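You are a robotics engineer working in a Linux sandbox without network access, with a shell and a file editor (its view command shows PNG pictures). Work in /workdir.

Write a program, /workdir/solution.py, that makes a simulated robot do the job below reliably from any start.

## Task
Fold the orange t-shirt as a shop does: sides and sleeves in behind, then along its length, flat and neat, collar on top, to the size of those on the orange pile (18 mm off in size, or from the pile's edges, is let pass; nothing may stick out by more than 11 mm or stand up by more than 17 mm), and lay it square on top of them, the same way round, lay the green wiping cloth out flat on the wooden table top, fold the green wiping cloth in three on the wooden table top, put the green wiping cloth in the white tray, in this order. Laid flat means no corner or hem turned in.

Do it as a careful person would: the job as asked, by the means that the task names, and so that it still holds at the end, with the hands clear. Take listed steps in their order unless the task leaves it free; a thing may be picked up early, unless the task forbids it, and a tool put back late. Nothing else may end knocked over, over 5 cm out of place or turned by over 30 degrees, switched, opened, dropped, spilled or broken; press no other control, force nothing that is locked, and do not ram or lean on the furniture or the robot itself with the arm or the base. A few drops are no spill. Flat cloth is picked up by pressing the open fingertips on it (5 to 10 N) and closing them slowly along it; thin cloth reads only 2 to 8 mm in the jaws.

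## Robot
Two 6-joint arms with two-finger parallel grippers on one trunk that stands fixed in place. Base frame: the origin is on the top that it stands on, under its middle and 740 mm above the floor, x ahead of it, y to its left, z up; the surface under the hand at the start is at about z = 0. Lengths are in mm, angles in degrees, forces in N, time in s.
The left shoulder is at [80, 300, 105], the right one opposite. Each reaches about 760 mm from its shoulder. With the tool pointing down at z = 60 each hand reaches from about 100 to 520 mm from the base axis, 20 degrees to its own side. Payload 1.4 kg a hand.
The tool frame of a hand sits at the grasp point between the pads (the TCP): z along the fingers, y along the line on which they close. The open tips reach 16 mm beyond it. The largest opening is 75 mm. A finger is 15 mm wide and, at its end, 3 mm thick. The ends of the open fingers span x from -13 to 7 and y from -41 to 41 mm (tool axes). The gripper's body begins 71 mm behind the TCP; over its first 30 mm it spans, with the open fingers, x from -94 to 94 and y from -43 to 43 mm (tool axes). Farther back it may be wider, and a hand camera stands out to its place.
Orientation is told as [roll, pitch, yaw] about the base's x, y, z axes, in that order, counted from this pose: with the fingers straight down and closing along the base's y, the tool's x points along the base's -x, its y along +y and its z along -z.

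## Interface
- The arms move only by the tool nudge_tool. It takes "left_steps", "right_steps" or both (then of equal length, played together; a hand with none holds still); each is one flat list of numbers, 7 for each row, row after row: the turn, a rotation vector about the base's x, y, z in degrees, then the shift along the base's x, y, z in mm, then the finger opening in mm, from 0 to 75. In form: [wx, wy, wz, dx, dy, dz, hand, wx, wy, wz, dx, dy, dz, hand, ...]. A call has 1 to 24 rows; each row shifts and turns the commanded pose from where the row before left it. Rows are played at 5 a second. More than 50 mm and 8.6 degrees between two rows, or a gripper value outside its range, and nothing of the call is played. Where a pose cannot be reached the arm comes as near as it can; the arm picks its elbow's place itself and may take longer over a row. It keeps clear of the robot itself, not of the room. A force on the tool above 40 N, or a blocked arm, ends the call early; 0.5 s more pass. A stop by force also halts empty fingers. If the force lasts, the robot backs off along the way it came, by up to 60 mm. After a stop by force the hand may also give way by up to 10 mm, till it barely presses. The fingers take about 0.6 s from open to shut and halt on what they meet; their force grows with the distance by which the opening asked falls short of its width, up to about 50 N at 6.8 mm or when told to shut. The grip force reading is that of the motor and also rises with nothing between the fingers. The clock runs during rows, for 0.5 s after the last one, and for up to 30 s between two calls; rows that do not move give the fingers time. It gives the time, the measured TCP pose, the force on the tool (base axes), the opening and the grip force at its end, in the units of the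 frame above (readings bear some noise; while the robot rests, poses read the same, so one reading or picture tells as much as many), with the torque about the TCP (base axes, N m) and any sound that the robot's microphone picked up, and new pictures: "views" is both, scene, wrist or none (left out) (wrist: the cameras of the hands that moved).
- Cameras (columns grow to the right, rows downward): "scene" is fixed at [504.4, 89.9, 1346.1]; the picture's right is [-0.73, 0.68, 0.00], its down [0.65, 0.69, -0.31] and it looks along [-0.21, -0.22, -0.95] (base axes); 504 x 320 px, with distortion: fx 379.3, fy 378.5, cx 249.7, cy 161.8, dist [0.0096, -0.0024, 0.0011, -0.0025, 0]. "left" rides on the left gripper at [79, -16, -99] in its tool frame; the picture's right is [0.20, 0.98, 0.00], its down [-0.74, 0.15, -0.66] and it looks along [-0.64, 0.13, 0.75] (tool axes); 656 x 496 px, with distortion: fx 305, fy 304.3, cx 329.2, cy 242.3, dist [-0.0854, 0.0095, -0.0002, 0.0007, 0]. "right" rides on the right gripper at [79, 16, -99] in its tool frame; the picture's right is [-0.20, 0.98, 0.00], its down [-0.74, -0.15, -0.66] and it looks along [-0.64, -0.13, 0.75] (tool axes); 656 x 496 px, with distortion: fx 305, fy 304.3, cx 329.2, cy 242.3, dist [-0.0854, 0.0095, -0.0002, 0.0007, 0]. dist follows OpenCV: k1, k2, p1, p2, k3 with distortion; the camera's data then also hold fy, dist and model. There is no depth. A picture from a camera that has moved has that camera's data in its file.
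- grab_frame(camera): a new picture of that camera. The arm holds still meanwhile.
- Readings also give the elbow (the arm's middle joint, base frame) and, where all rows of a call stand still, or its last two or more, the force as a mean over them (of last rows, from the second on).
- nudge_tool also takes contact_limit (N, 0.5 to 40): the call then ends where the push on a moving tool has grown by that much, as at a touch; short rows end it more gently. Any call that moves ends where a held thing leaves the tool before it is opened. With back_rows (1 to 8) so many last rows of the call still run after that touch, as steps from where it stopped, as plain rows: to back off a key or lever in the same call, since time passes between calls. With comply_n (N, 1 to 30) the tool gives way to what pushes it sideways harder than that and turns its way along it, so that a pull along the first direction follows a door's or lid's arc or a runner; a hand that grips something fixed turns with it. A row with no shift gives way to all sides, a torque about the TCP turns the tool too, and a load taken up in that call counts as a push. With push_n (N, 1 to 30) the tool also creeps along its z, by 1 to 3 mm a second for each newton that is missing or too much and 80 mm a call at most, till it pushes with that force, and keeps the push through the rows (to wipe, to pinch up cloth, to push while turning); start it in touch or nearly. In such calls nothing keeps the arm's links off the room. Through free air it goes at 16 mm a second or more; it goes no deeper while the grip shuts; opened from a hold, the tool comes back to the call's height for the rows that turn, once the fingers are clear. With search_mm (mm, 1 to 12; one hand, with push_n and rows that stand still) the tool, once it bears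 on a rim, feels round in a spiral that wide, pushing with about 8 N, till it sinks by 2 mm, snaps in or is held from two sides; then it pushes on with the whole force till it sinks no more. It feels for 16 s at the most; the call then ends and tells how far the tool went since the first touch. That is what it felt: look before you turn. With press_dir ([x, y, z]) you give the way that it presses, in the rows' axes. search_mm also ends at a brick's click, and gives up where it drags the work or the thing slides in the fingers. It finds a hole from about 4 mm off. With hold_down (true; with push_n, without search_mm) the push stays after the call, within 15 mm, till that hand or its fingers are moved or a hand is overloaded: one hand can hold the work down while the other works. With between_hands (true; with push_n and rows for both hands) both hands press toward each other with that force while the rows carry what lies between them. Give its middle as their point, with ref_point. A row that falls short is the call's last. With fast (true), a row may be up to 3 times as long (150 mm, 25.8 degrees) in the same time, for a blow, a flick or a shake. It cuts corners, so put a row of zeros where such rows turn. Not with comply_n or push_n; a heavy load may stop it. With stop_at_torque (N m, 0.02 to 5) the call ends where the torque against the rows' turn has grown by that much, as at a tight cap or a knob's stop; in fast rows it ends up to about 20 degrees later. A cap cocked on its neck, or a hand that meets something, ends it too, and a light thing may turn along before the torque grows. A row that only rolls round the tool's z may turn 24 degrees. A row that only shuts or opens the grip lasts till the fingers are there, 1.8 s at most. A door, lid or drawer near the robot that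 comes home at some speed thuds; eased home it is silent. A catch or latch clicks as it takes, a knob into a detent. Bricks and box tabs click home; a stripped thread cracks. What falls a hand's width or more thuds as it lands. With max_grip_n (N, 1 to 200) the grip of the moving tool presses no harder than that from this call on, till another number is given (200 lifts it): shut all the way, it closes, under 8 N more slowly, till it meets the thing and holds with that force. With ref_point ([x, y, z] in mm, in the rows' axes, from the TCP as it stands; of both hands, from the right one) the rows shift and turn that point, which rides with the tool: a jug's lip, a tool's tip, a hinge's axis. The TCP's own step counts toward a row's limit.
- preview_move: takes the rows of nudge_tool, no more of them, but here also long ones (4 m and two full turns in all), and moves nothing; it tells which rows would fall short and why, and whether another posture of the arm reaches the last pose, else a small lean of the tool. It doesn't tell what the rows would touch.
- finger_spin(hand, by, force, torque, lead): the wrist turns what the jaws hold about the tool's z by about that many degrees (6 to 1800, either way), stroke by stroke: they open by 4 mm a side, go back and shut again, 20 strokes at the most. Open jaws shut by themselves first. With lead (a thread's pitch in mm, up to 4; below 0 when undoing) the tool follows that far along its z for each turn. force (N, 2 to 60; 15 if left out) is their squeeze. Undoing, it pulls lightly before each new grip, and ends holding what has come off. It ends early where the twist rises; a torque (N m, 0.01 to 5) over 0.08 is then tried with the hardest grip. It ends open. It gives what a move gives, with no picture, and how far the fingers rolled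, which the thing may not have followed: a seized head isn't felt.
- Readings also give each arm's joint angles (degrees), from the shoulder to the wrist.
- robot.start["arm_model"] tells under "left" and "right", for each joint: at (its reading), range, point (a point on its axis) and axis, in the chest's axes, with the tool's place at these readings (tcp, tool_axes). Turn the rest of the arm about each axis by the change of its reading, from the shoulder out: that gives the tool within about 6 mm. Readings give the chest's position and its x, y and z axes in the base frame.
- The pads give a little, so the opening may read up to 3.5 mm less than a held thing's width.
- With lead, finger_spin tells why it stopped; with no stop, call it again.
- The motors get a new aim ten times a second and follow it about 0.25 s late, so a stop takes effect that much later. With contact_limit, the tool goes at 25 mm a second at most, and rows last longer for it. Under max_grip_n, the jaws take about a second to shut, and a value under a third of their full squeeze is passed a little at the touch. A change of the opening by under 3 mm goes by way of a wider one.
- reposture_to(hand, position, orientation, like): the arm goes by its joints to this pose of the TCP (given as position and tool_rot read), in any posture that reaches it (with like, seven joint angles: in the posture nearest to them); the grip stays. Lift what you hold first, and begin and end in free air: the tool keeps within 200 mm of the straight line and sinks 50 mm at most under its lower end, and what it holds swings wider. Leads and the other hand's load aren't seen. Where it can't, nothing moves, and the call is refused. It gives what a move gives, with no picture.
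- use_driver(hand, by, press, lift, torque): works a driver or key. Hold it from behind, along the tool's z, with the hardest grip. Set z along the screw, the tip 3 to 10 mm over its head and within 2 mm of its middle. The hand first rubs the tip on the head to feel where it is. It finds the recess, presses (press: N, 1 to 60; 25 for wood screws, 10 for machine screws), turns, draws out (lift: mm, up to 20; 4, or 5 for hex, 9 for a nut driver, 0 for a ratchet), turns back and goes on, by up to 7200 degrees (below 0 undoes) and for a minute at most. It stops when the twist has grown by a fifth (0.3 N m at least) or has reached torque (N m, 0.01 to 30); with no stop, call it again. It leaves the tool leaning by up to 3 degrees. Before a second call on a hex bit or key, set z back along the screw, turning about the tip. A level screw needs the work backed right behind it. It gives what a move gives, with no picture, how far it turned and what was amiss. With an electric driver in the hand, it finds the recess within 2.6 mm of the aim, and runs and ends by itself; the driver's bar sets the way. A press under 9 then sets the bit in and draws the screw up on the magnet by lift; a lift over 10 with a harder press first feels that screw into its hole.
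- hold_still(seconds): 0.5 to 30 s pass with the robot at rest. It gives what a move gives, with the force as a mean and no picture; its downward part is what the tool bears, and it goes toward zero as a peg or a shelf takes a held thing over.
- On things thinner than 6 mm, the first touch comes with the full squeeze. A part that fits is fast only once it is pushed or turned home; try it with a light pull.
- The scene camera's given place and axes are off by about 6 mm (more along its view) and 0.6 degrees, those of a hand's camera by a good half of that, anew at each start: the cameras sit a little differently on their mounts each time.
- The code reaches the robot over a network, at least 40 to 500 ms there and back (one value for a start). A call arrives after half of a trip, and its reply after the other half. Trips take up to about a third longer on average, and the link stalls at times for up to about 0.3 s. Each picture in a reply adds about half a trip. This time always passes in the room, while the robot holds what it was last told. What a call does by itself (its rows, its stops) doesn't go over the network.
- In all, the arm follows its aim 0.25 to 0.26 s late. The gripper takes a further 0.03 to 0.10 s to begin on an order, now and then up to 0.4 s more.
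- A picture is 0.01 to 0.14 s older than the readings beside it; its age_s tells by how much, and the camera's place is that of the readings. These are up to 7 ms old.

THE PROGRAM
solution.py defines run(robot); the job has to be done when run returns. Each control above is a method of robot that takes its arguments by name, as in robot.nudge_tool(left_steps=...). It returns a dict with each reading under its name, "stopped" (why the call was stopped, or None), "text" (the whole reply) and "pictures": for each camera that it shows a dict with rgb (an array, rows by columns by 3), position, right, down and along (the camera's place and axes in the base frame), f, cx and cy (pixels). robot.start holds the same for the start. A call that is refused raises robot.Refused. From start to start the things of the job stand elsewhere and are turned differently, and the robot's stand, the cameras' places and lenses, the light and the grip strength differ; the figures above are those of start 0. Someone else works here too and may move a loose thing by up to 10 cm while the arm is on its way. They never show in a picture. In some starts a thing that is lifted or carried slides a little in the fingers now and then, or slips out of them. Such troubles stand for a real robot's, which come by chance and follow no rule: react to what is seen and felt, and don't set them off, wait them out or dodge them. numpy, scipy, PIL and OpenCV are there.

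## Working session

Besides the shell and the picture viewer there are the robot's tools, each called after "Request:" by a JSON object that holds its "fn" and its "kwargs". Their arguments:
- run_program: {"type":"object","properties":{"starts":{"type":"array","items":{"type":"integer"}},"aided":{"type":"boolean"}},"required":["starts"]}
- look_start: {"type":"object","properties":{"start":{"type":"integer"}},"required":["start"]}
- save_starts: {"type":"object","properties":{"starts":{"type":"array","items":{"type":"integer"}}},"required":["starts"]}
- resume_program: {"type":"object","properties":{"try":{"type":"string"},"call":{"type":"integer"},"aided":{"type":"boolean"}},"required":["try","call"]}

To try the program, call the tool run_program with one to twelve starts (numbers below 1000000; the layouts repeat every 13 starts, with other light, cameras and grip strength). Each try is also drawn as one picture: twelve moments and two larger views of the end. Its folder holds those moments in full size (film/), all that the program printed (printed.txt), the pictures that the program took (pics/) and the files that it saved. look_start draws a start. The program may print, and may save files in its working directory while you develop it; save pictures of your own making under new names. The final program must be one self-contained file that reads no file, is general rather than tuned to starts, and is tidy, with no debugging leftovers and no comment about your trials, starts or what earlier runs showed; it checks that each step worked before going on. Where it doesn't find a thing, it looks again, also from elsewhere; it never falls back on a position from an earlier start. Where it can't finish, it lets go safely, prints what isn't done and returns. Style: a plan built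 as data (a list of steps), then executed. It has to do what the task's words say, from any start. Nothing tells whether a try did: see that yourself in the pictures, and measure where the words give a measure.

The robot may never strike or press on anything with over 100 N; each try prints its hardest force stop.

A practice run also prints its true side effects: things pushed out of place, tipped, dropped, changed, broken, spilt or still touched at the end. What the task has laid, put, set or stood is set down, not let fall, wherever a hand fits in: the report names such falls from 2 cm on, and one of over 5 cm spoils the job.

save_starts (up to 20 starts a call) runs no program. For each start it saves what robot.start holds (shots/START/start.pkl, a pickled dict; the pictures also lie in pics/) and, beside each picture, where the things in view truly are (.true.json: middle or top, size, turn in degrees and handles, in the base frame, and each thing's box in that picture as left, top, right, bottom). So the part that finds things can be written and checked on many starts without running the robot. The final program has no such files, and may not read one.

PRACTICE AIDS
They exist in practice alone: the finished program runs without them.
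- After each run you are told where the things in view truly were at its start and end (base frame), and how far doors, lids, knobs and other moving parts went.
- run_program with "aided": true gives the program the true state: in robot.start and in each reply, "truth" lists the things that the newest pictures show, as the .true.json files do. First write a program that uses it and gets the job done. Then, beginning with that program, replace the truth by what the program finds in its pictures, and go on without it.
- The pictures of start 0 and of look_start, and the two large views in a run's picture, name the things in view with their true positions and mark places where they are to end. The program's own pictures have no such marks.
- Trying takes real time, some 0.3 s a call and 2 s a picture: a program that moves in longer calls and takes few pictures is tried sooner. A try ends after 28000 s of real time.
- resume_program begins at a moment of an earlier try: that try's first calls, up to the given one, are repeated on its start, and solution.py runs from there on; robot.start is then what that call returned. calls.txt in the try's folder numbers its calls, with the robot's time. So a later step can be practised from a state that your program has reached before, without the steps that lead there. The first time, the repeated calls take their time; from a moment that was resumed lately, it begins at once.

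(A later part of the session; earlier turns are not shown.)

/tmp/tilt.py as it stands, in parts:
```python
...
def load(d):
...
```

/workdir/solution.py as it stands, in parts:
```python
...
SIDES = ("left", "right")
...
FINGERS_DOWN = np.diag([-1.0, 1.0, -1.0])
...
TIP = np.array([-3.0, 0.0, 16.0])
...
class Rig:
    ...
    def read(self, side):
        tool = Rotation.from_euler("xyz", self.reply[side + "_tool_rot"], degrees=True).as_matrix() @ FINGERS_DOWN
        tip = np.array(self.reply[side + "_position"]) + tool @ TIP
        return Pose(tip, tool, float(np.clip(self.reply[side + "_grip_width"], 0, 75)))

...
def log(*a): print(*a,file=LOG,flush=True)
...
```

View /workdir/v/a.png

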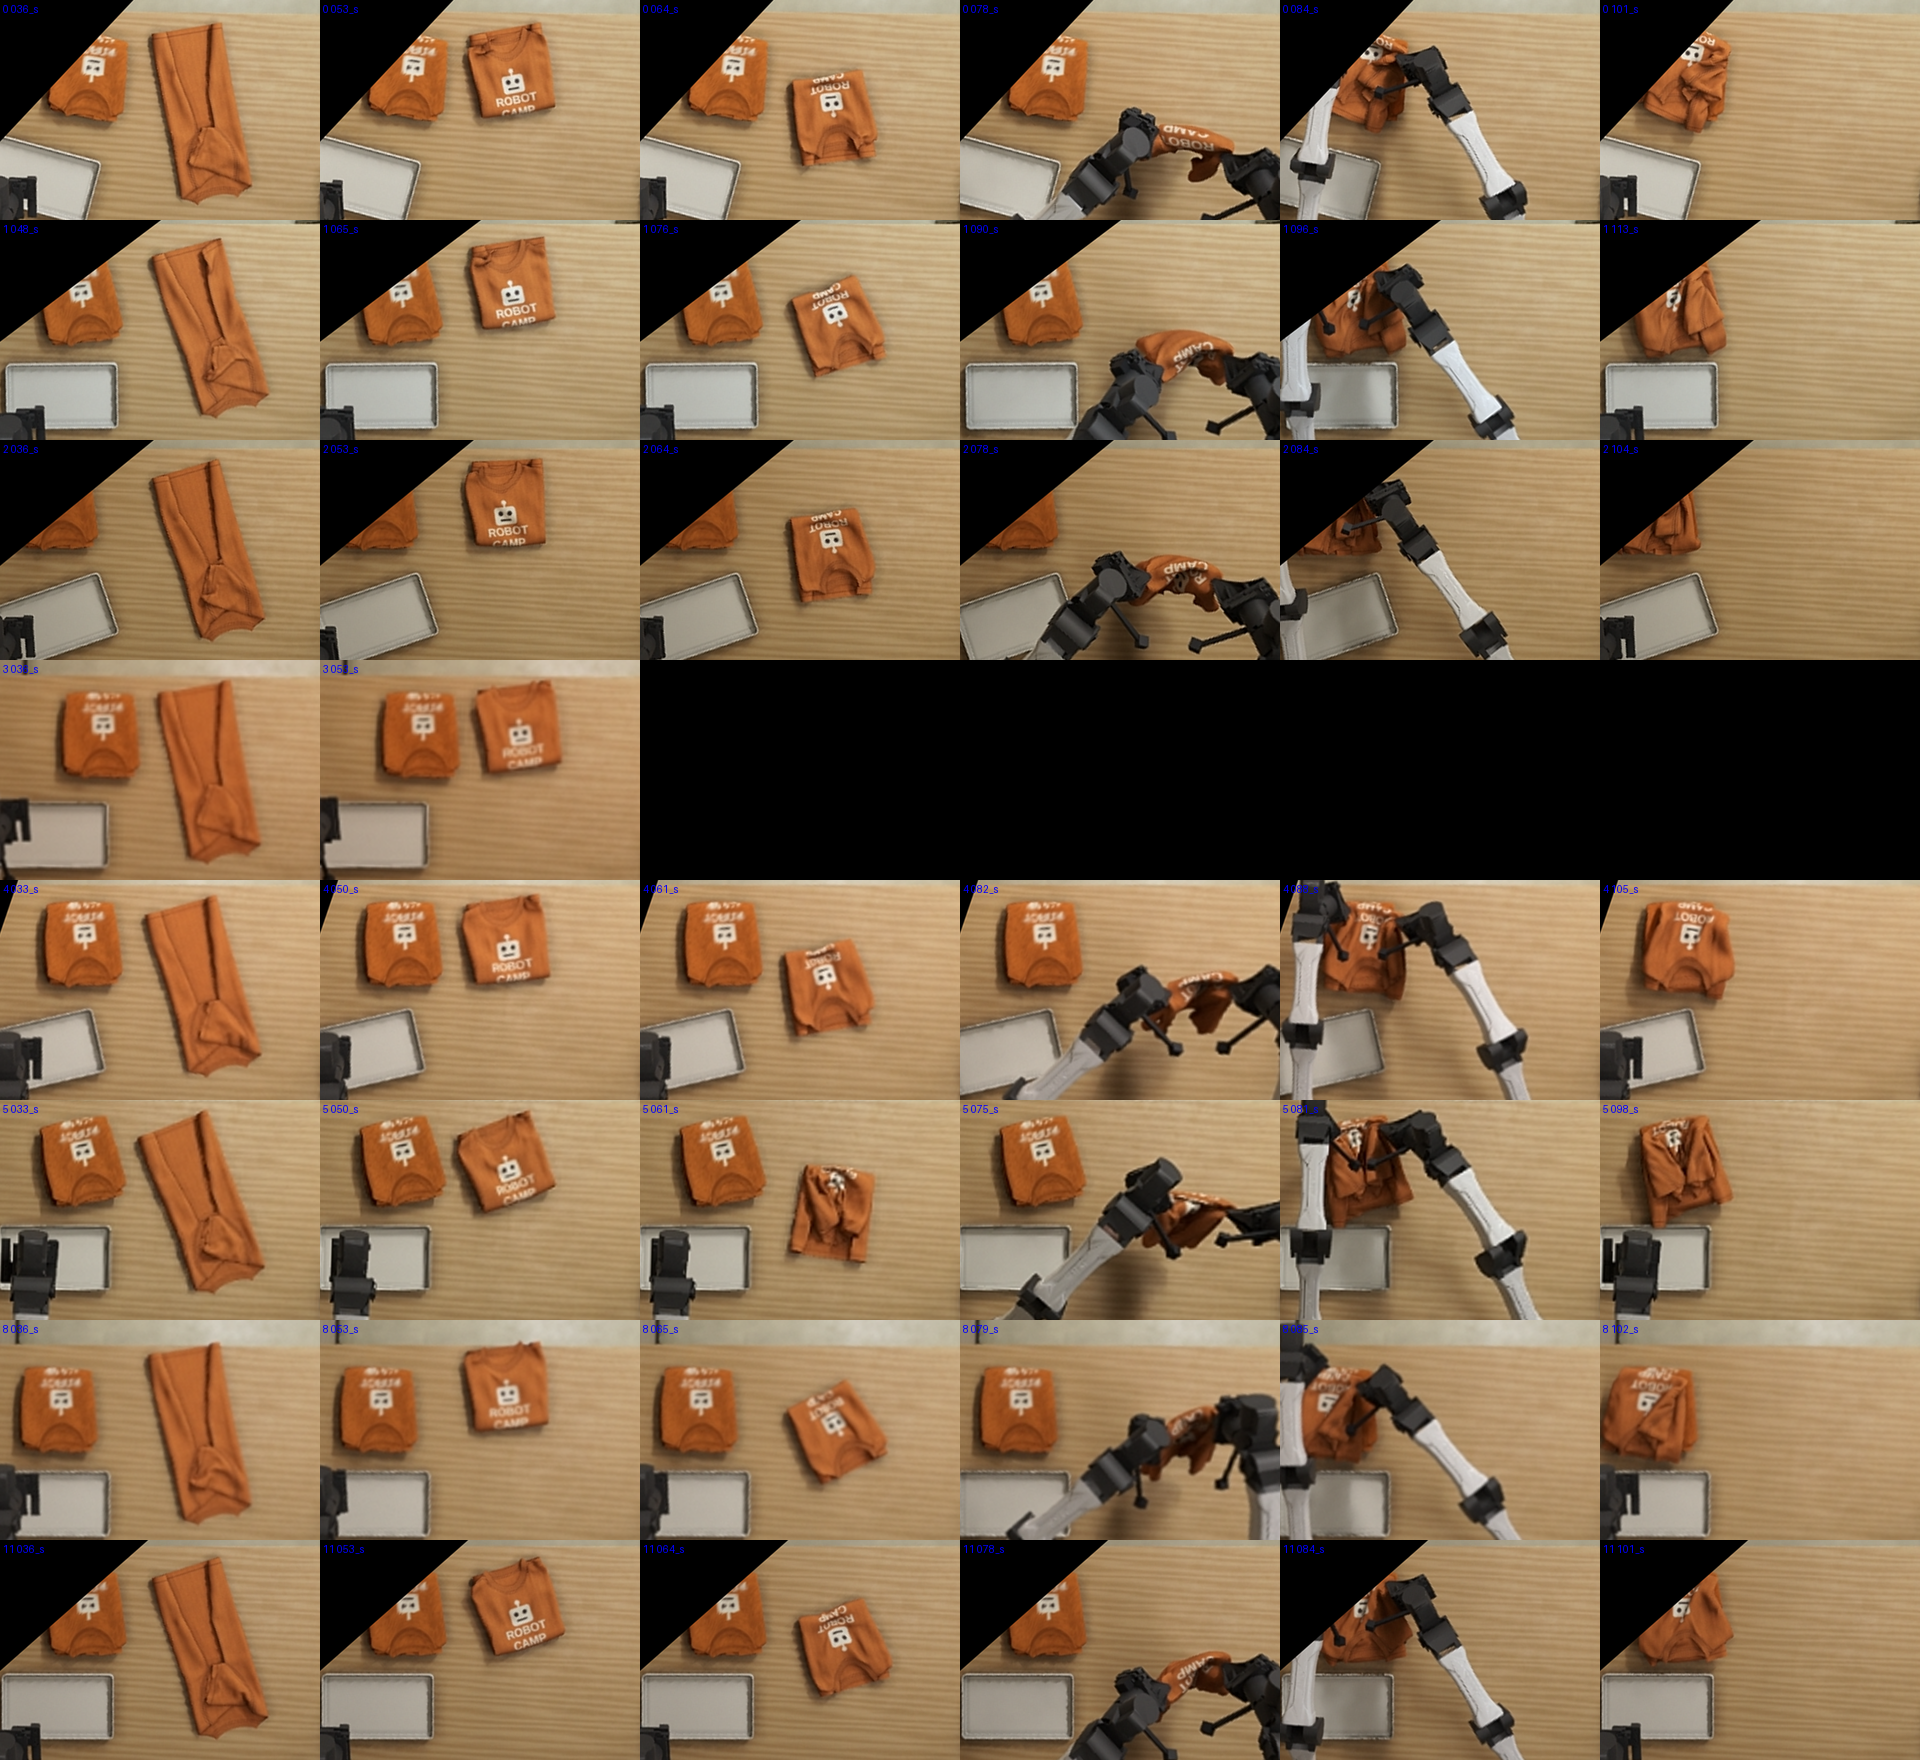

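```bash
cd /workdir; cat > tools/wr.py <<'E'
import sys,glob,os
from PIL import Image, ImageDraw
# wr.py RUN W COLS tags(comma) starts... ; wrist pictures turned upright, upper part only
run,w,cols,tags=sys.argv[1],int(sys.argv[2]),int(sys.argv[3]),sys.argv[4].split(','); H=int(os.environ.get('H',330)); h=int(w*H/656); cells=[]
for s in sys.argv[5:]:
    fs=[f for f in sorted(glob.glob(f'/workdir/runs/{run}_start{s}/w_*.png')) if f[:-4].split('_')[-1] in tags][int(os.environ.get('SKIP',0)):][:int(os.environ.get('MAX',cols))]
    cells+=fs+[None]*(-len(fs)%cols)
W=Image.new('RGB',(w*cols,h*(len(cells)//cols)))
for k,f in enumerate(cells):
    if f:
        im=Image.open(f).crop((0,0,656,H)).rotate(180).resize((w,h),Image.LANCZOS).point(lambda v:int(255*(v/255)**0.75))
        ImageDraw.Draw(im).text((3,3),f.split('/')[-2][9:]+' '+f.split('/')[-1][2:-4],fill=(0,0,255)); W.paste(im,(w*(k%cols),h*(k//cols)))
W.save('/workdir/v/a.png'); print(W.size)
E
python3 tools/wr.py 019 330 6 hang,laid,freed 0 1 2 4 8 11; for s in 0 1 4 11; do echo == $s; sed -n '/STEP turn the/,/beyond the pile/p' runs/019_start$s/log.txt | grep -E 'packet|jaws|held|carry|settled|block|beyond|TRUTH' | cut -c1-260 | awk '!/^packet/ || !seen[$0]++'; done
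```

```text
(1980, 996)
== 0
packet [ 550.2 -154.8] 11.0 242 218 0.95
 59 held     t=79.0 |r [ 485.4 -181.8    6.1] err[-6.6 -2.  -7.2] rot[-0.4  1.7  0.3] F[-1.7 -1.  -0.9] w4.9 
 61 carry    t=88.7 |r [ 534.5 -133.4   19.8] err[ 1.2 -2.5  4.5] rot[ 0.3 -0.6 -0.7] F[0.7 0.  0.8] w3.1 
TRUTH 64 99.6 {'centre': [453.0, -158.0, 12.0], 'top_z': 40.0, 'own_corners': [[338.0, -255.0, 7.0], [315.0, -84.0, 7.0], [435.0, -191.0, 5.0], [418.0, -130.0, 10.0]], 'lies_open': 0.29, 'neck': [352.0, -176.0, 6.0]}
packet [ 418.3 -160.5] -168.8 251 215 0.93
block [544.5 133.5  -6.5] [525.8 154.4  -9.6] [{'name': 'folded orange t-shirt', 'centre': [555.0, 129.0, 31.0], 'size': [215.0, 244.0, 21.0], 'yaw': 83.0, 'tilt': 0, 'foot_top_z': [21.0, 41.0]}]
 76 held     t=113.9 |l [ 566.1 -107.3   34.4] err[ 2.8 -2.7 17.4] rot[-2.  -1.1 -0.6] F[-5.   4.2  2.1] w4.1 |r [ 515.  -227.5   18.1] err[-1.2  0.7  4.6] rot[ 0.5 -0.1 -0. ] F[-3.9 -0.7 -0.6] w4.6 
jaws {'left': array([124.4,  55.6]), 'right': array([ 92.3, -77.1])} hang 234
 77 carry    t=117.4 |l [ 428.1 -129.3  307.8] err[ 3.  -0.5 -9.1] rot[1.3 0.2 0.3] F[ 3.2 -3.5  1.9] w4.0 |r [ 383.4 -255.9  309.7] err[ 4.3  2.3 -7.2] rot[-0.3  0.9  0.9] F[ 0.   1.5 -2.1] w4.5 
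TRUTH 78 117.4 {'centre': [396.0, -193.0, 206.0], 'top_z': 335.0, 'own_corners': [[412.0, -265.0, 51.0], [396.0, -115.0, 45.0], [415.0, -189.0, 137.0], [390.0, -252.0, 161.0]], 'lies_open': 0.11, 'neck': [365.0, -241.0, 146.0]}
 81 carry    t=120.9 |l [459.5 204.1 307.8] err[ 3.7 -2.3 -5.2] rot[-0.5  0.9  0. ] F[ 0.7 -0.6  0.5] w4.1 |r [373.9  85.1 311.6] err[-3.  -4.7 -3.5] rot[-1.2  0.4  0.1] F[-1.6 -1.8 -3.1] w4.5 
 82 carry    t=125.7 |l [702.2 168.   84.5] err[-5.5 -2.4  4.5] rot[-0.8  1.  -1. ] F[0.2 0.  1.7] w3.8 |r [611.   53.4  75.3] err[-2.   4.5  9.2] rot[ 0.7 -0.2  0.4] F[-3.6 -2.6  0.2] w4.5 
 83 settled  t=126.5 |l [714.1 167.3  96.3] err[ 0.9 -5.6 16.3] rot[-1.2 -1.7 -0.8] F[-5.   0.3  0.6] w3.8 |r [613.4  50.8  74.9] err[-1.5  6.5  8.8] rot[ 0.7 -0.5  0.3] F[2.  2.4 0.5] w4.5 
TRUTH 84 126.5 {'centre': [574.0, 149.0, 52.0], 'top_z': 92.0, 'own_corners': [[407.0, 137.0, 38.0], [479.0, 267.0, 16.0], [533.0, 185.0, 50.0], [483.0, 74.0, 62.0]], 'lies_open': 0.3, 'neck': [482.0, 141.0, 49.0]}
TRUTH 101 144.3 {'centre': [575.0, 147.0, 51.0], 'top_z': 94.0, 'own_corners': [[407.0, 137.0, 37.0], [480.0, 267.0, 16.0], [534.0, 185.0, 50.0], [483.0, 69.0, 60.0]], 'lies_open': 0.32, 'neck': [482.0, 142.0, 47.0]}
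beyond the pile 24
== 1
packet [ 573.1 -156.7] 10.3 238 210 0.95
 71 held     t=99.3 |r [ 485.4 -164.    10.3] err[-3.7 -0.9 -3.1] rot[-0.2  0.9  0.3] F[-2.4 -1.5 -0.3] w4.2 
 73 carry    t=108.5 |r [ 534.7 -132.9   20.6] err[ 1.4 -2.1  5.2] rot[ 0.5 -0.9 -0.9] F[1.  0.5 1.2] w4.2 
TRUTH 76 114.6 {'centre': [463.0, -161.0, 12.0], 'top_z': 39.0, 'own_corners': [[374.0, -283.0, 6.0], [336.0, -156.0, 13.0], [464.0, -198.0, 5.0], [418.0, -128.0, 19.0]], 'lies_open': 0.28, 'neck': [369.0, -205.0, 6.0]}
packet [ 448.9 -175.6] -158.1 247 207 0.91
block [531.5 161.7  11.6] [501.2 162.8  10. ] [{'name': 'folded orange t-shirt', 'centre': [523.0, 164.0, 31.0], 'size': [215.0, 244.0, 21.0], 'yaw': 100.0, 'tilt': 0, 'foot_top_z': [21.0, 41.0]}]
 88 held     t=129.9 |l [525.8 -71.1  23.4] err[ 1.9 -0.6  7.5] rot[-1.1 -0.5 -0.3] F[-3.6  3.   1. ] w4.3 |r [ 562.5 -195.4   17. ] err[-0.7 -2.   2.6] rot[ 0.   0.1 -0.1] F[-1.3 -1.6 -0.7] w4.6 
jaws {'left': array([110.1,  69.6]), 'right': array([102.7, -70.4])} hang 230
 89 carry    t=132.9 |l [ 398.5 -118.5  296.7] err[  3.8   0.8 -16.4] rot[2.1 1.4 0.3] F[-1.2  0.6 -1.5] w4.2 |r [ 437.6 -248.3  301.2] err[  1.4  -0.5 -11.9] rot[-0.7  1.9  0.6] F[-1.6  0.4 -2.9] w4.5 
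TRUTH 90 132.9 {'centre': [417.0, -189.0, 194.0], 'top_z': 319.0, 'own_corners': [[443.0, -261.0, 52.0], [406.0, -131.0, 34.0], [405.0, -131.0, 106.0], [439.0, -224.0, 133.0]], 'lies_open': 0.14, 'neck': [386.0, -214.0, 120.0]}
 93 carry    t=136.5 |l [344.9 202.6 307.6] err[ 4.6 -2.2 -1.1] rot[0.5 0.3 0.4] F[1.3 0.1 0.7] w4.2 |r [363.   65.7 305.7] err[-4.1 -7.5 -5.3] rot[-1.1  0.4 -0. ] F[-1.  -0.6 -1.3] w4.0 
 94 carry    t=141.4 |l [580.8 245.8  62.9] err[-3.8 -3.2 -1. ] rot[-0.3  1.  -0.4] F[-4.1 -0.7 -1.5] w4.4 |r [600.2 114.8  72.6] err[-6.3  1.2  5.7] rot[0.1 0.7 0.3] F[-1.  -1.1  1. ] w4.0 
 95 settled  t=142.2 |l [587.7 249.3  66.2] err[-0.8 -2.9  2.4] rot[-0.3  0.  -0. ] F[-4.3 -1.1 -0.1] w4.4 |r [608.7 113.9  70.4] err[-4.2  1.6  3.4] rot[0.1 0.4 0. ] F[-5.3 -2.5 -0.8] w4.0 
TRUTH 96 142.2 {'centre': [499.0, 172.0, 51.0], 'top_z': 91.0, 'own_corners': [[380.0, 90.0, 20.0], [363.0, 217.0, 15.0], [413.0, 230.0, 51.0], [451.0, 102.0, 58.0]], 'lies_open': 0.29, 'neck': [414.0, 145.0, 48.0]}
TRUTH 113 160.9 {'centre': [500.0, 172.0, 51.0], 'top_z': 95.0, 'own_corners': [[380.0, 91.0, 20.0], [364.0, 217.0, 15.0], [414.0, 230.0, 51.0], [451.0, 102.0, 57.0]], 'lies_open': 0.29, 'neck': [415.0, 146.0, 48.0]}
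beyond the pile 17
== 4
packet [ 578.  -139.5] 10.3 240 223 0.91
 56 held     t=86.3 |r [ 487.8 -163.5   10.8] err[-5.  -1.  -2.7] rot[-0.2  1.  -0.3] F[-2.6 -0.4  0.8] w4.4 
 58 carry    t=95.7 |r [ 534.4 -132.6   20.2] err[ 1.1 -1.8  4.8] rot[ 0.4 -0.6 -0.7] F[-4.2 -0.9 -1.3] w4.3 
TRUTH 61 106.9 {'centre': [454.0, -157.0, 12.0], 'top_z': 43.0, 'own_corners': [[344.0, -253.0, 8.0], [317.0, -79.0, 8.0], [448.0, -182.0, 5.0], [417.0, -146.0, 9.0]], 'lies_open': 0.29, 'neck': [349.0, -186.0, 6.0]}
packet [ 442.5 -134.4] -153.1 278 201 0.86
block [574.2 152.6   1.4] [554.  155.3   2.2] [{'name': 'folded orange t-shirt', 'centre': [566.0, 133.0, 31.0], 'size': [215.0, 244.0, 21.0], 'yaw': 94.0, 'tilt': 0, 'foot_top_z': [21.0, 41.0]}]
 73 held     t=124.1 |l [538.7 -85.6  24.3] err[-0.9 -0.7  8. ] rot[-1.2 -0.1 -0.3] F[-3.2  2.7  0.7] w5.1 |r [ 597.1 -199.2   16.5] err[-1.1 -3.8  1.5] rot[-0.7 -0.   0.3] F[-5.6 -0.7 -1.7] w1.9 
 80 held     t=132.8 |r [ 556.1 -203.1   15.2] err[-2.5 -2.7  0.9] rot[ 0.8  0.6 -0.3] F[-3.9 -0.5  0.5] w5.1 
jaws {'left': array([116.,  32.]), 'right': array([  79.4, -100.3])} hang 237
 81 carry    t=136.0 |l [ 415.  -143.9  305. ] err[  3.4   2.5 -14.7] rot[ 2.   0.6 -0.3] F[ 2.7 -3.1  2.7] w4.7 |r [ 435.8 -267.   312.4] err[ 2.4  0.3 -7.2] rot[-0.7  1.2  1. ] F[ 0.6  1.  -0.9] w4.6 
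TRUTH 82 136.0 {'centre': [403.0, -205.0, 217.0], 'top_z': 325.0, 'own_corners': [[386.0, -276.0, 87.0], [359.0, -130.0, 89.0], [425.0, -219.0, 169.0], [411.0, -193.0, 169.0]], 'lies_open': 0.11, 'neck': [387.0, -220.0, 124.0]}
 85 carry    t=139.8 |l [408.9 157.  311.9] err[-0.4 -0.3 -4.1] rot[0.4 0.9 0.7] F[-1.8  0.4 -3.3] w4.7 |r [372.   29.4 315.7] err[-2.7 -4.2 -1.7] rot[-1.4 -0.2  0.5] F[0.6 0.9 1.1] w4.5 
 86 carry    t=144.7 |l [659.4 170.1  67.4] err[-4.2 -2.6  2. ] rot[-0.6  0.9 -0.5] F[2.  0.4 1.7] w4.7 |r [625.7  48.   69.1] err[-3.4  2.9  2.4] rot[-0.2  0.   0.8] F[2.5 1.7 2.5] w4.5 
 87 settled  t=145.7 |l [665.2 171.6  76.1] err[-2.6 -3.7 10.7] rot[-0.7 -0.6 -0.4] F[-6.4 -0.5 -0.1] w4.7 |r [627.5  45.8  71.9] err[-5.1  3.6  5.2] rot[ 0.  -0.2  0.7] F[-5.  -2.7 -1.1] w4.5 
TRUTH 88 145.7 {'centre': [552.0, 117.0, 54.0], 'top_z': 96.0, 'own_corners': [[425.0, 63.0, 12.0], [441.0, 213.0, 41.0], [509.0, 106.0, 46.0], [510.0, 121.0, 53.0]], 'lies_open': 0.26, 'neck': [450.0, 121.0, 48.0]}
TRUTH 105 165.1 {'centre': [554.0, 114.0, 53.0], 'top_z': 90.0, 'own_corners': [[426.0, 64.0, 15.0], [443.0, 213.0, 43.0], [511.0, 106.0, 46.0], [512.0, 121.0, 53.0]], 'lies_open': 0.29, 'neck': [454.0, 122.0, 49.0]}
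beyond the pile 32
== 11
packet [ 565.7 -171.1] 19.2 240 218 0.92
 59 held     t=93.2 |r [ 493.2 -193.1   13.6] err[-8.1 -1.   0.1] rot[-0.1  1.1  0.3] F[-1.  -1.1 -0.7] w6.0 
 61 carry    t=102.8 |r [ 532.9 -135.5   14.1] err[-0.4 -4.7 -1.3] rot[ 0.  -0.3 -1.8] F[-2.  -2.3 -0.3] w5.0 
TRUTH 64 109.3 {'centre': [461.0, -179.0, 13.0], 'top_z': 40.0, 'own_corners': [[375.0, -293.0, 7.0], [328.0, -129.0, 6.0], [462.0, -204.0, 5.0], [407.0, -170.0, 12.0]], 'lies_open': 0.27, 'neck': [357.0, -213.0, 6.0]}
packet [ 448.5 -188.9] -159.7 243 214 0.9
block [550.8 143.8   5.8] [519.4 139.7   3.5] [{'name': 'folded orange t-shirt', 'centre': [548.0, 145.0, 31.0], 'size': [215.0, 244.0, 21.0], 'yaw': 94.0, 'tilt': 0, 'foot_top_z': [21.0, 41.0]}]
 76 held     t=127.4 |l [530.1 -87.6  20.1] err[-0.8 -0.3  3.9] rot[-0.3  0.  -0.1] F[-2.   2.2  0.4] w4.6 |r [ 577.5 -210.7   20.9] err[-0.5 -0.7  6.3] rot[ 0.6 -0.3 -0.2] F[-3.6 -0.6 -0.2] w5.9 
jaws {'left': array([105.3,  64.2]), 'right': array([112.5, -71.6])} hang 230
 77 carry    t=130.6 |l [ 401.7 -129.8  293.6] err[  1.4   2.7 -19.7] rot[2.8 1.1 0.1] F[-0.9  1.3 -3.4] w4.4 |r [ 448.9 -258.4  301.7] err[ -0.6   2.4 -11.5] rot[-0.8  1.8  1.2] F[-1.9  0.1 -3.2] w4.9 
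TRUTH 78 130.6 {'centre': [401.0, -194.0, 215.0], 'top_z': 312.0, 'own_corners': [[422.0, -255.0, 83.0], [361.0, -109.0, 97.0], [429.0, -183.0, 166.0], [389.0, -190.0, 146.0]], 'lies_open': 0.14, 'neck': [357.0, -201.0, 120.0]}
 81 carry    t=135.1 |l [375.7 198.  308.4] err[ 4.6 -1.9 -0.7] rot[-0.2  0.4  0.8] F[ 1.6 -0.7  2. ] w4.3 |r [385.1  71.8 306.6] err[-1.6 -6.4 -4.6] rot[-1.4 -0.1  0.5] F[-2.7 -3.6 -3. ] w4.8 
 82 carry    t=139.9 |l [615.6 207.8  70.5] err[-2.2 -4.7 -1.9] rot[-0.4  0.6 -0.4] F[4.5 0.5 0.6] w4.1 |r [629.6  90.2  78.2] err[-6.8  4.4  3.3] rot[0.1 0.5 1.1] F[-5.2 -2.2 -0.7] w4.9 
 83 settled  t=140.9 |l [618.6 212.8  74. ] err[-1.4 -4.4  1.6] rot[-0.5  0.   0. ] F[-3.7 -0.2 -1.6] w4.1 |r [635.8  87.2  78.2] err[-7.4  5.8  3.3] rot[0.  0.3 1. ] F[-5.7 -1.5  0.1] w4.9 
TRUTH 84 140.9 {'centre': [539.0, 153.0, 55.0], 'top_z': 93.0, 'own_corners': [[418.0, 92.0, 51.0], [407.0, 230.0, 40.0], [493.0, 155.0, 46.0], [472.0, 145.0, 49.0]], 'lies_open': 0.26, 'neck': [435.0, 145.0, 48.0]}
TRUTH 101 162.1 {'centre': [539.0, 153.0, 54.0], 'top_z': 92.0, 'own_corners': [[418.0, 90.0, 52.0], [407.0, 229.0, 41.0], [493.0, 154.0, 47.0], [472.0, 145.0, 50.0]], 'lies_open': 0.29, 'neck': [436.0, 146.0, 48.0]}
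beyond the pile 22
```

View /workdir/v/a.png

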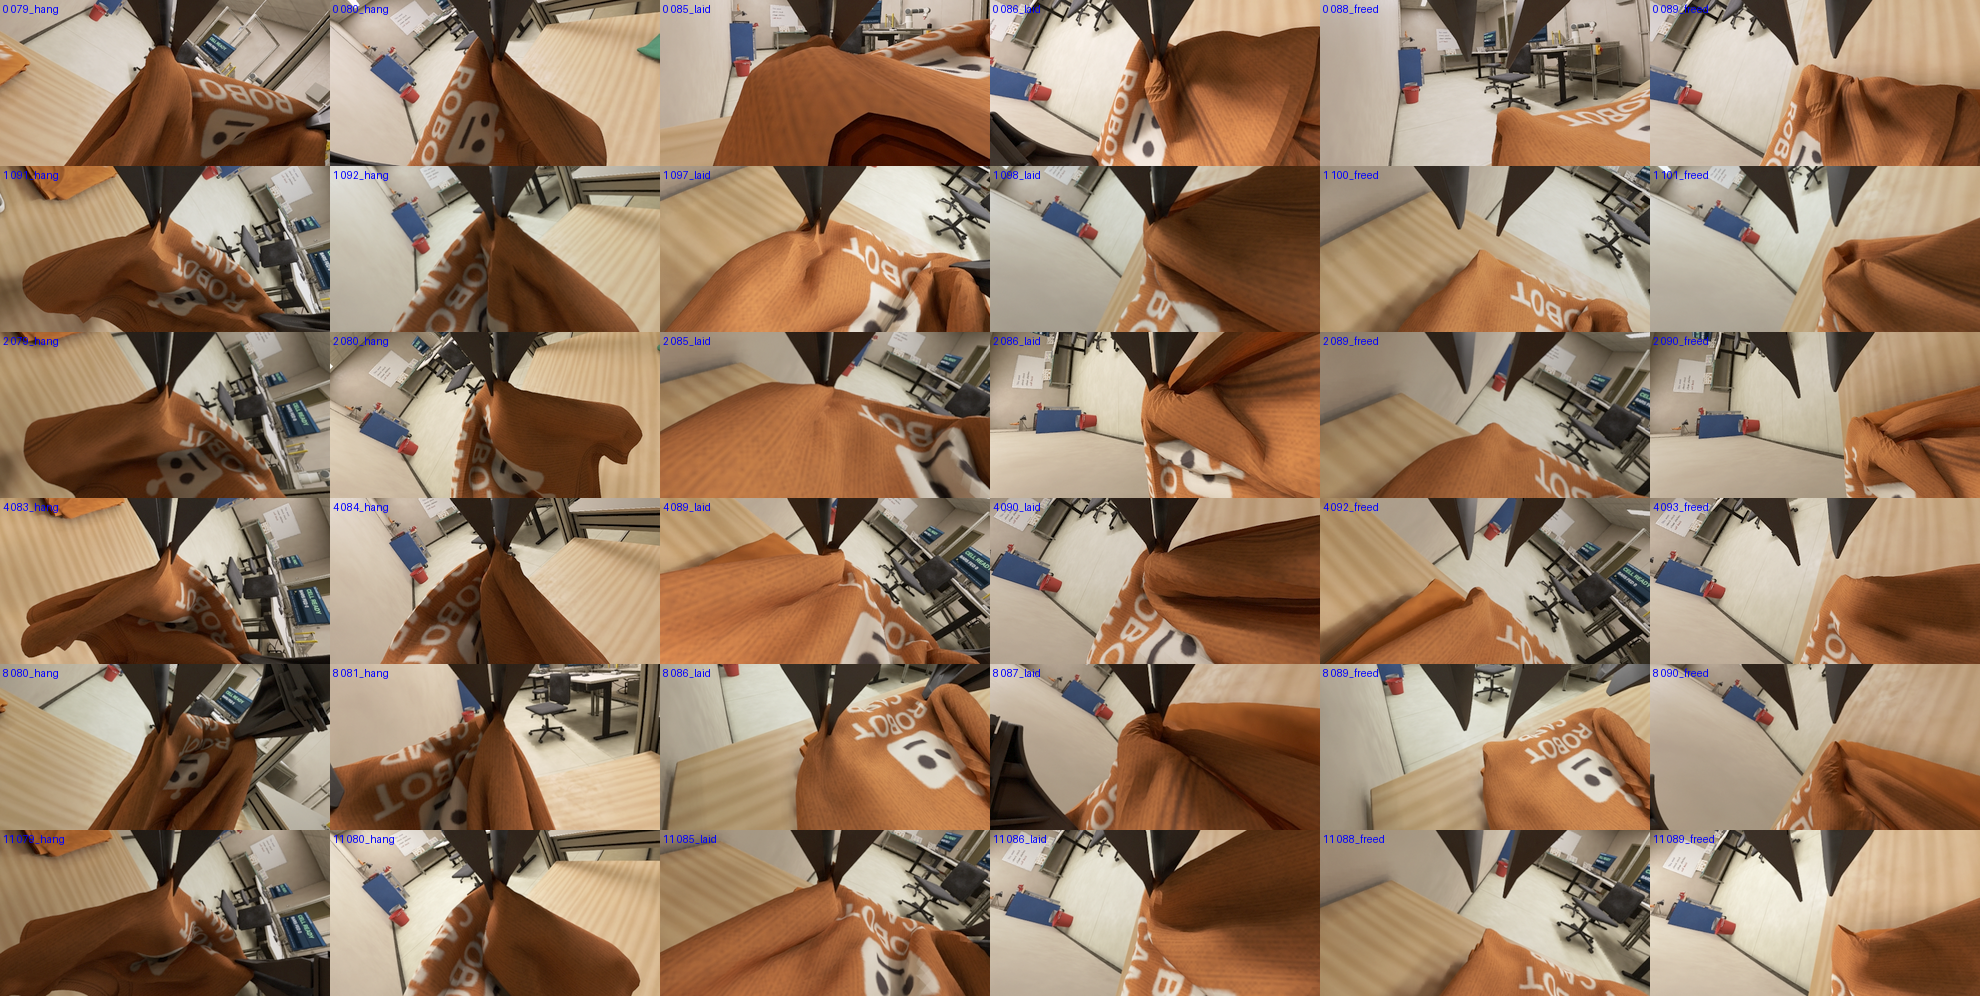

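```bash
cd /workdir; ls runs | sed 's/_start.*//' | uniq -c | tr '\n' ' '; for r in 005 007 009 010 011 012 013 014 015 016 017 018; do f=$(ls -d runs/${r}_start* 2>/dev/null | head -1); [ -n "$f" ] && echo "$r: $(grep -oE '^def [a-z_0-9]+' $f/solution.py | sed 's/def //' | tail -14 | tr '\n' ' ')"; done; grep -hE '"""|^ *#' src/e[5-9].py src/e1[0-2].py src/x[12].py | cut -c1-170 | head -30; MAX=12 python3 tools/phase.py 019 green 160 12 20,740,-750,150 0 1 2 4 5 6 7 8 11
```

```text
      1 003       2 004       6 006       8 007      12 008       8 009       1 010       1 011       8 012      12 013      12 014       1 015      12 016       9 017      12 018      12 019 007: log begin show truth snap save_top which wrist zc park survey profile fold run 
009: profile box_frame pinch up tilted wipe side_fold slide2 slide dump length_fold crease shirt run 
010: park survey profile box_frame pinch up tilted wipe side_fold slide2 slide dump side_view run 
011: park survey profile box_frame pinch up tilted wipe side_fold slide2 slide dump side_view run 
012: profile box_frame clearance tilted clasp fold_edge side_fold let_go shift_strip length_fold tow transfer shirt run 
013: log begin show truth snap save_top which wrist report profile clearance dump attempt run 
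014: log begin show truth snap save_top which wrist report profile clearance dump attempt run 
015: 
016: begin show truth snap save_top which wrist report profile clearance dump attempt prelearn run 
017: begin show truth snap save_top which wrist report profile clearance dump attempt prelearn run 
018: truth snap save_top which wrist report profile clearance dump attempt prelearn corner_errors green_trials run 
    """grips: side->(inner, outer, heading). returns hold points (map)"""
    """hand with heading h, tips tilted by `inward` toward the other hand's side of `axis`, then leaning outward as the reach needs"""
    """pins the cloth with one finger at start (reading coords) and sweeps the other along fwd"""
    """both hands press at spots (u,v in F0) and carry them to F1"""
    """predicted map-minus-reading shift and its spread (Gaussian process over the registrations of both hands)"""
    """grips: side->(edge, outward normal heading, hand heading). The outer finger rides on the table from `gap` outside the edge to `bite` inside."""
    """offset and slope of the fold's edge from the scene camera, outward positive"""
(1920, 1152)grep: runs/015_start1/solution.py: No such file or directory
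```

View /workdir/v/a.png

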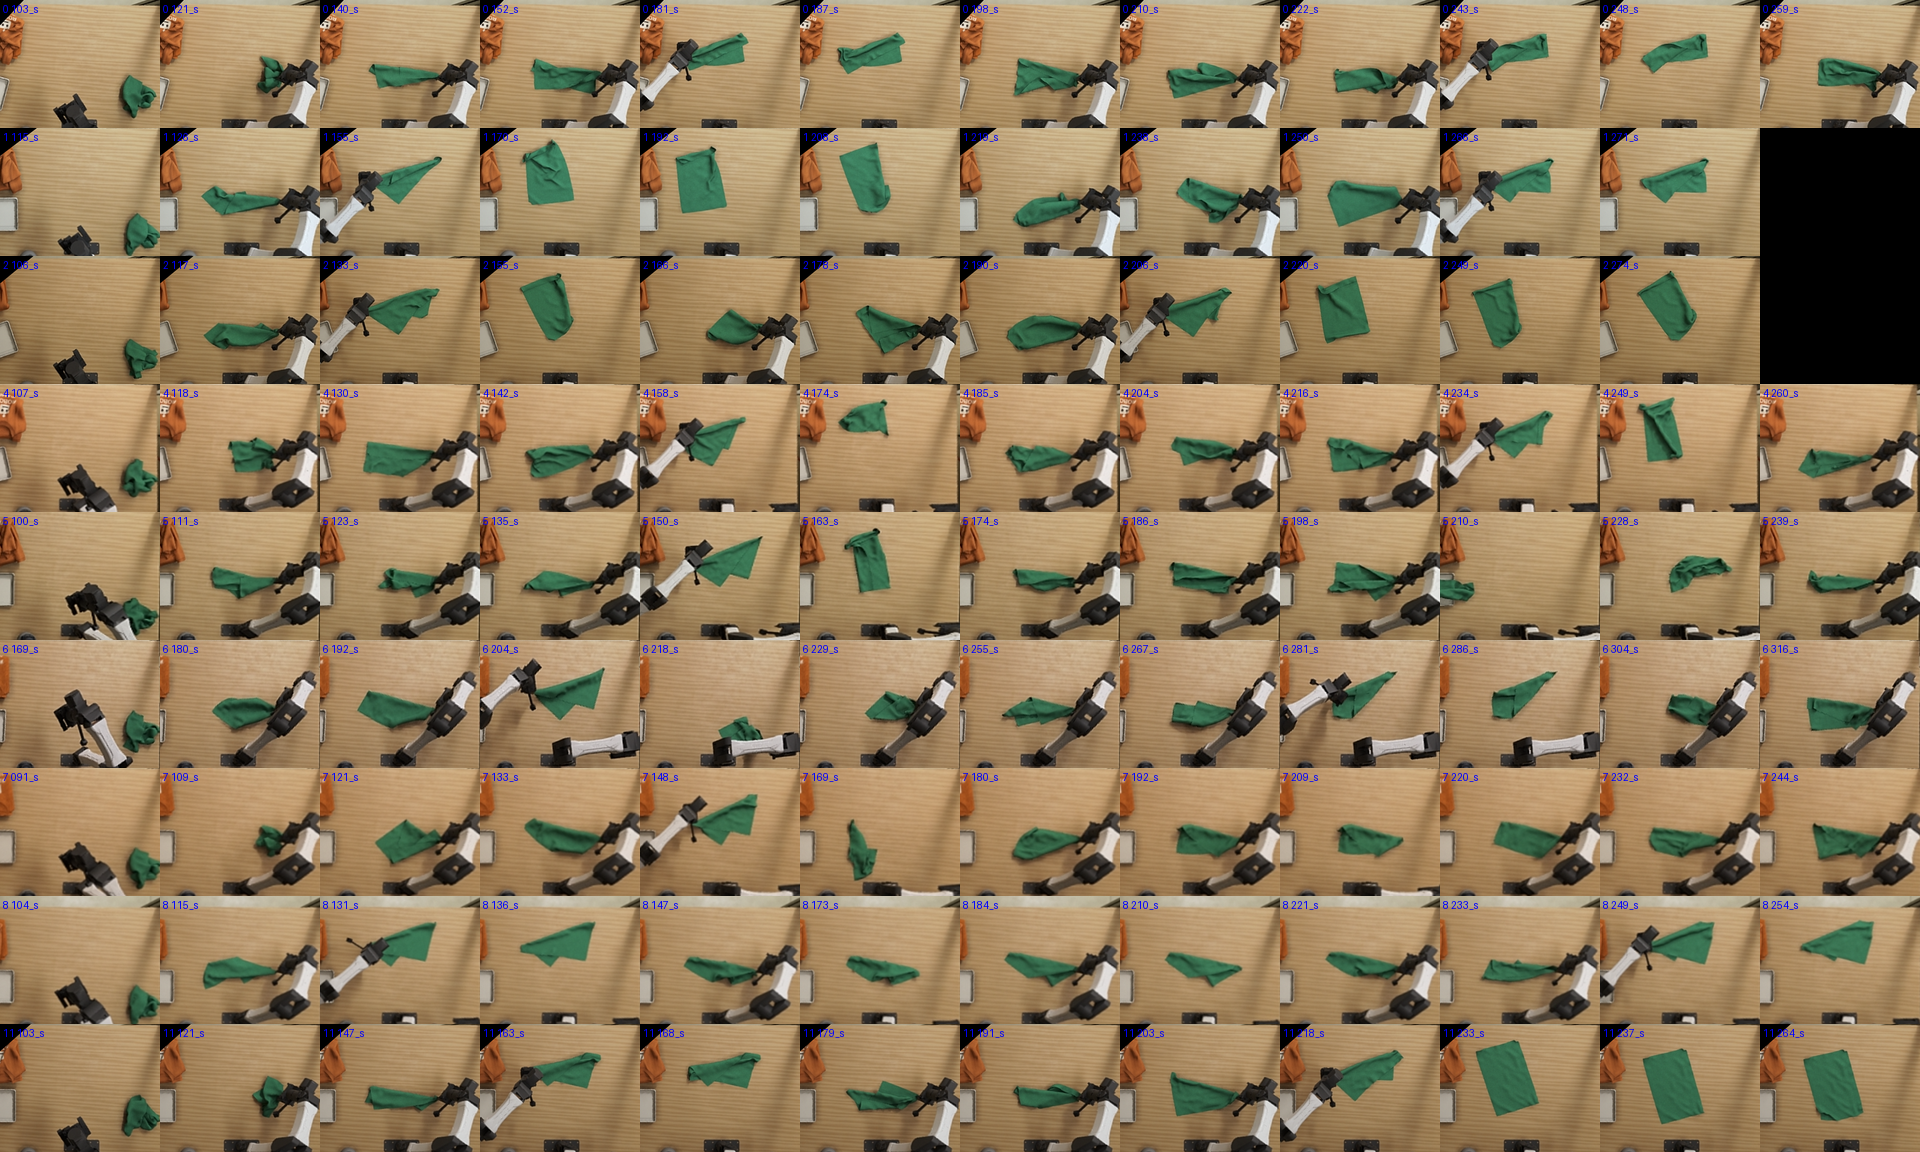

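```bash
cd /workdir; cat > tools/grips.py <<'E'
import sys,pickle,numpy as np
for f in 'a_kin'.split(): exec(open(f'/workdir/src/{f}.py').read())
run=sys.argv[1]
for s in sys.argv[2:]:
    L=pickle.load(open(f'/workdir/runs/{run}_start{s}/log.pkl','rb')); last=None; out=[]
    for e in L:
        if 'left_position' in e: last=e
        if 'scene' in e['pictures'] and last:
            T=[t for t in e.get('truth',[]) if t['name'].startswith('green')]
            if not T: continue
            C=np.array(T[0]['own_corners']); row=''
            for d in SIDES:
                if last['aim'][d][2]<1 and last[d+'_grip_width']>.5 and e['n']>95:
                    R=Rotation.from_euler('xyz',last[d+'_tool_rot'],degrees=True).as_matrix()@FINGERS_DOWN; t=np.array(last[d+'_position'])+R@TIP
                    D=np.linalg.norm(C-t,axis=1); o=np.argsort(D)
                    row+=f"{d[0]}{last[d+'_grip_width']:.1f}:"+'/'.join(f"{'ABCD'[k]}{D[k]:.0f}" for k in o[[0,1,3]])
            if row: out.append(f"{e['n']} {row}")
            elif T[0]['lies_open']>.35: out.append(f"[{e['n']} {T[0]['lies_open']}]")
    print(s,' | '.join(out))
E
python3 tools/grips.py 019 0 1 2 4 5 7 8 11; sed -n '/def transfer/,/^def shirt/p' runs/012_start*/solution.py | head -40 | cut -c1-220
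```

```text
0 121 r3.5:D42/B53/A148 | 140 r2.2:A8/B200/C359 | 152 r2.2:C39/D86/A366 | 181 l4.6:A40/B95/C337 | [187 0.5] | 198 r3.4:A55/B77/C355 | 210 r1.6:C7/D222/B361 | 222 r2.3:A75/B87/D338 | 243 l2.6:C22/D35/B329 | [248 0.44] | 259 r5.5:D20/C26/B322 | 271 r2.7:B96/A96/C354 | 283 r2.0:C6/D186/A408 | 300 l1.4:A19/D219/C422 | [312 0.64] | 323 r1.9:B23/A178/D364 | 335 r2.8:D4/C218/B383 | 347 r2.1:B21/A162/D312 | [352 0.56]
1 96 l4.4:D991/C1004/A1084r4.0:D876/C911/A972 | 126 r1.8:C13/D189/A431 | 155 l1.0:A18/B206/C417 | [170 0.77] | [192 0.82] | [208 0.73] | 219 r2.7:B20/A110/D382 | 238 r3.4:D14/C204/B340 | 250 r2.0:B9/A93/D388 | 266 l1.5:D35/C159/B371 | [271 0.52]
2 117 r2.1:C12/D115/A410 | 133 l1.2:A30/B217/C410 | [155 0.71] | 166 r2.2:B46/A176/D253 | 178 r2.7:D36/C216/B353 | 190 r2.7:B9/A74/D377 | 206 l2.2:D31/C199/B348 | [220 0.79] | [249 0.69] | [274 0.72]
4 118 r3.7:C78/D128/A257 | 130 r2.6:A9/B108/C400 | 142 r1.5:C7/D136/B356 | 158 l2.4:A57/B206/C333 | [174 0.38] | 185 r2.9:C8/D199/A385 | 204 r2.7:A9/B33/D346 | 216 r2.2:D10/C192/B381 | 234 l1.9:B17/A186/D365 | [249 0.64] | 260 r3.3:A20/B228/C430 | 275 l2.2:C16/D177/A425 | [280 0.47] | 305 r2.0:D67/C157/B282 | 317 r2.6:B30/A169/D371 | 329 r2.0:D31/C214/B397 | 345 l3.2:B19/A154/D339 | [350 0.53]
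5 111 r2.0:C32/D203/B343 | 123 r3.5:A28/B137/C324 | 135 r1.5:C22/D194/A414 | 150 l2.0:A13/B219/C422 | [163 0.58] | 174 r2.5:A25/B99/C356 | 186 r4.0:C32/D60/A382 | 198 r2.4:A12/B151/C380 | 210 l0.7:C13/D211/A386 | [228 0.41] | 239 r2.3:A32/B111/C367 | 251 r4.2:C27/D141/A331 | 263 r2.1:A14/B145/C433 | 279 l1.6:C37/D220/A406 | [293 0.64]
7 109 r4.0:C35/B81/A123 | 121 r2.5:D70/C226/B351 | 133 r1.9:B14/A134/D409 | 148 l1.9:D7/C225/B407 | 180 r1.8:D31/C202/B352 | 192 r2.7:B14/A132/D357 | [209 0.47] | 220 r3.3:B29/A98/D354 | 232 r1.6:D24/C81/A347 | 244 r2.5:B33/A133/D369 | 260 l1.8:D8/C219/B367 | [290 0.87] | [294 0.88]
8 115 r1.2:C12/D194/A410 | 131 l1.9:A13/B163/C400 | [136 0.59] | 147 r3.0:C24/D159/A406 | [173 0.41] | 184 r2.9:C6/D148/A407 | [210 0.44] | 221 r2.9:C8/D123/A402 | 233 r1.6:A9/B223/C414 | 249 l1.5:C19/D165/A387 | [254 0.63]
11 121 r3.1:D82/B109/A142 | 147 r1.6:A19/B101/C397 | 163 l2.2:C16/D114/A415 | [168 0.52] | 179 r2.7:C24/D217/A403 | 191 r2.0:A15/B183/C348 | 203 r2.3:C41/D112/A397 | 218 l1.7:A33/B196/C426 | [233 0.99] | [237 0.99] | [264 0.96] | [291 0.95]
def transfer(rig,P,tilt,opening,bite,u0=38,inward=30):
    F,L,W=box_frame(P,0); F=Frame(F.place(-L/2,0),F.heading); O=F.local(P.outline); SG={'left':1,'right':-1}; edge=lambda u,sg:(O[np.abs(O[:,0]-u)<8,1]*sg).max()
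    T=max((t for t in rig.reply['truth'] if t['name'].startswith('folded')),key=lambda t:t['centre'][2]); G=Frame(T['centre'][:2],T['yaw']-90); log('pile',T)
    hold=bite*.3 if tilt else bite*.5
    B,D=clasp(rig,P,{s:(F.place(u0,sg*edge(u0+4,sg)),F.heading+90*sg,F.heading) for s,sg in SG.items()},tilt,opening,bite,tag='lift')
    V={s:sg*(edge(u0+4,sg)-hold) for s,sg in SG.items()}; hang=L-u0
    def go(pts,**kw):
        rig.move({s:[tilted(rig,s,H.place(u,V[s])-(D[s] if H is F else 0),z,H.heading,0,w,H.heading) for H,u,z,w in pts] for s in SG},**kw); show(rig,'go')
    go([(F,u0,18,tilt),(F,u0+15,90,inward),(F,u0+70,170,inward),(F,u0+130,hang+15,inward),(F,u0+130,hang+85,inward)],speed=170); snap(rig,'hang')
    for s in SG: wrist(rig,s,'hang')
    top=41; far=L/2+5
    while rig.arms['right'].solve(*(lambda p:(p.tip,p.tool))(tilted(rig,'right',G.place(far,V['right']),top+hang+30,G.heading,0,inward,G.heading)))[1]<5: far-=10
    log('far',far); M=Frame((F.place(u0+130,0)+G.place(far-60,0))/2,(F.heading+G.heading)/2); near=-L/2+u0
    go([(M,0,hang+85,inward),(G,far,top+hang+35,inward)],speed=220); snap(rig,'over')
    go([(G,far-8,top+hang-5,inward),(G,far-22,top+hang-35,inward)]+[(G,near+(far-22-near)*(1-t)**(1 if far>L/2-20 else .7),top+16+(hang-51)*(1-t)**1.6,inward) for t in (.2,.4,.6,.8,1)],speed=150)
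    for s in SG: wrist(rig,s,'laid')
    let_go(rig,SIDES); rig.travel({s:rig.pose(s,G.place(-150,SG[s]*150),130,None,70) for s in SG})
    for s in SG: wrist(rig,s,'done')
def shirt(rig,side,how,lf,bite,tr):
def transfer(rig,P,tilt,opening,bite,u0=38,inward=30):
    F,L,W=box_frame(P,0); F=Frame(F.place(-L/2,0),F.heading); O=F.local(P.outline); SG={'left':1,'right':-1}; edge=lambda u,sg:(O[np.abs(O[:,0]-u)<8,1]*sg).max()
    T=max((t for t in rig.reply['truth'] if t['name'].startswith('folded')),key=lambda t:t['centre'][2]); G=Frame(T['centre'][:2],T['yaw']-90); log('pile',T)
    hold=bite*.3 if tilt else bite*.5
    B,D=clasp(rig,P,{s:(F.place(u0,sg*edge(u0+4,sg)),F.heading+90*sg,F.heading) for s,sg in SG.items()},tilt,opening,bite,tag='lift')
    V={s:sg*(edge(u0+4,sg)-hold) for s,sg in SG.items()}; hang=L-u0
    def go(pts,**kw):
        rig.move({s:[tilted(rig,s,H.place(u,V[s])-(D[s] if H is F else 0),z,H.heading,0,w,H.heading) for H,u,z,w in pts] for s in SG},**kw); show(rig,'go')
    go([(F,u0,18,tilt),(F,u0+15,90,inward),(F,u0+70,170,inward),(F,u0+130,hang+15,inward),(F,u0+130,hang+85,inward)],speed=170); snap(rig,'hang')
    for s in SG: wrist(rig,s,'hang')
    top=41; far=L/2+5
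    while rig.arms['right'].solve(*(lambda p:(p.tip,p.tool))(tilted(rig,'right',G.place(far,V['right']),top+hang+30,G.heading,0,inward,G.heading)))[1]<5: far-=10
    log('far',far); M=Frame((F.place(u0+130,0)+G.place(far-60,0))/2,(F.heading+G.heading)/2); near=-L/2+u0
    go([(M,0,hang+85,inward),(G,far,top+hang+35,inward)],speed=220); snap(rig,'over')
    go([(G,far-8,top+hang-5,inward),(G,far-22,top+hang-35,inward)]+[(G,near+(far-22-near)*(1-t)**(1 if far>L/2-20 else .7),top+16+(hang-51)*(1-t)**1.6,inward) for t in (.2,.4,.6,.8,1)],speed=150)
    for s in SG: wrist(rig,s,'laid')
    let_go(rig,SIDES); rig.travel({s:rig.pose(s,G.place(-150,SG[s]*150),130,None,70) for s in SG})
    for s in SG: wrist(rig,s,'done')
def shirt(rig,side,how,lf,bite,tr):
def transfer(rig,P,tilt,opening,bite,u0=38,inward=30):
    F,L,W=box_frame(P,0); F=Frame(F.place(-L/2,0),F.heading); O=F.local(P.outline); SG={'left':1,'right':-1}; edge=lambda u,sg:(O[np.abs(O[:,0]-u)<8,1]*sg).max()
```

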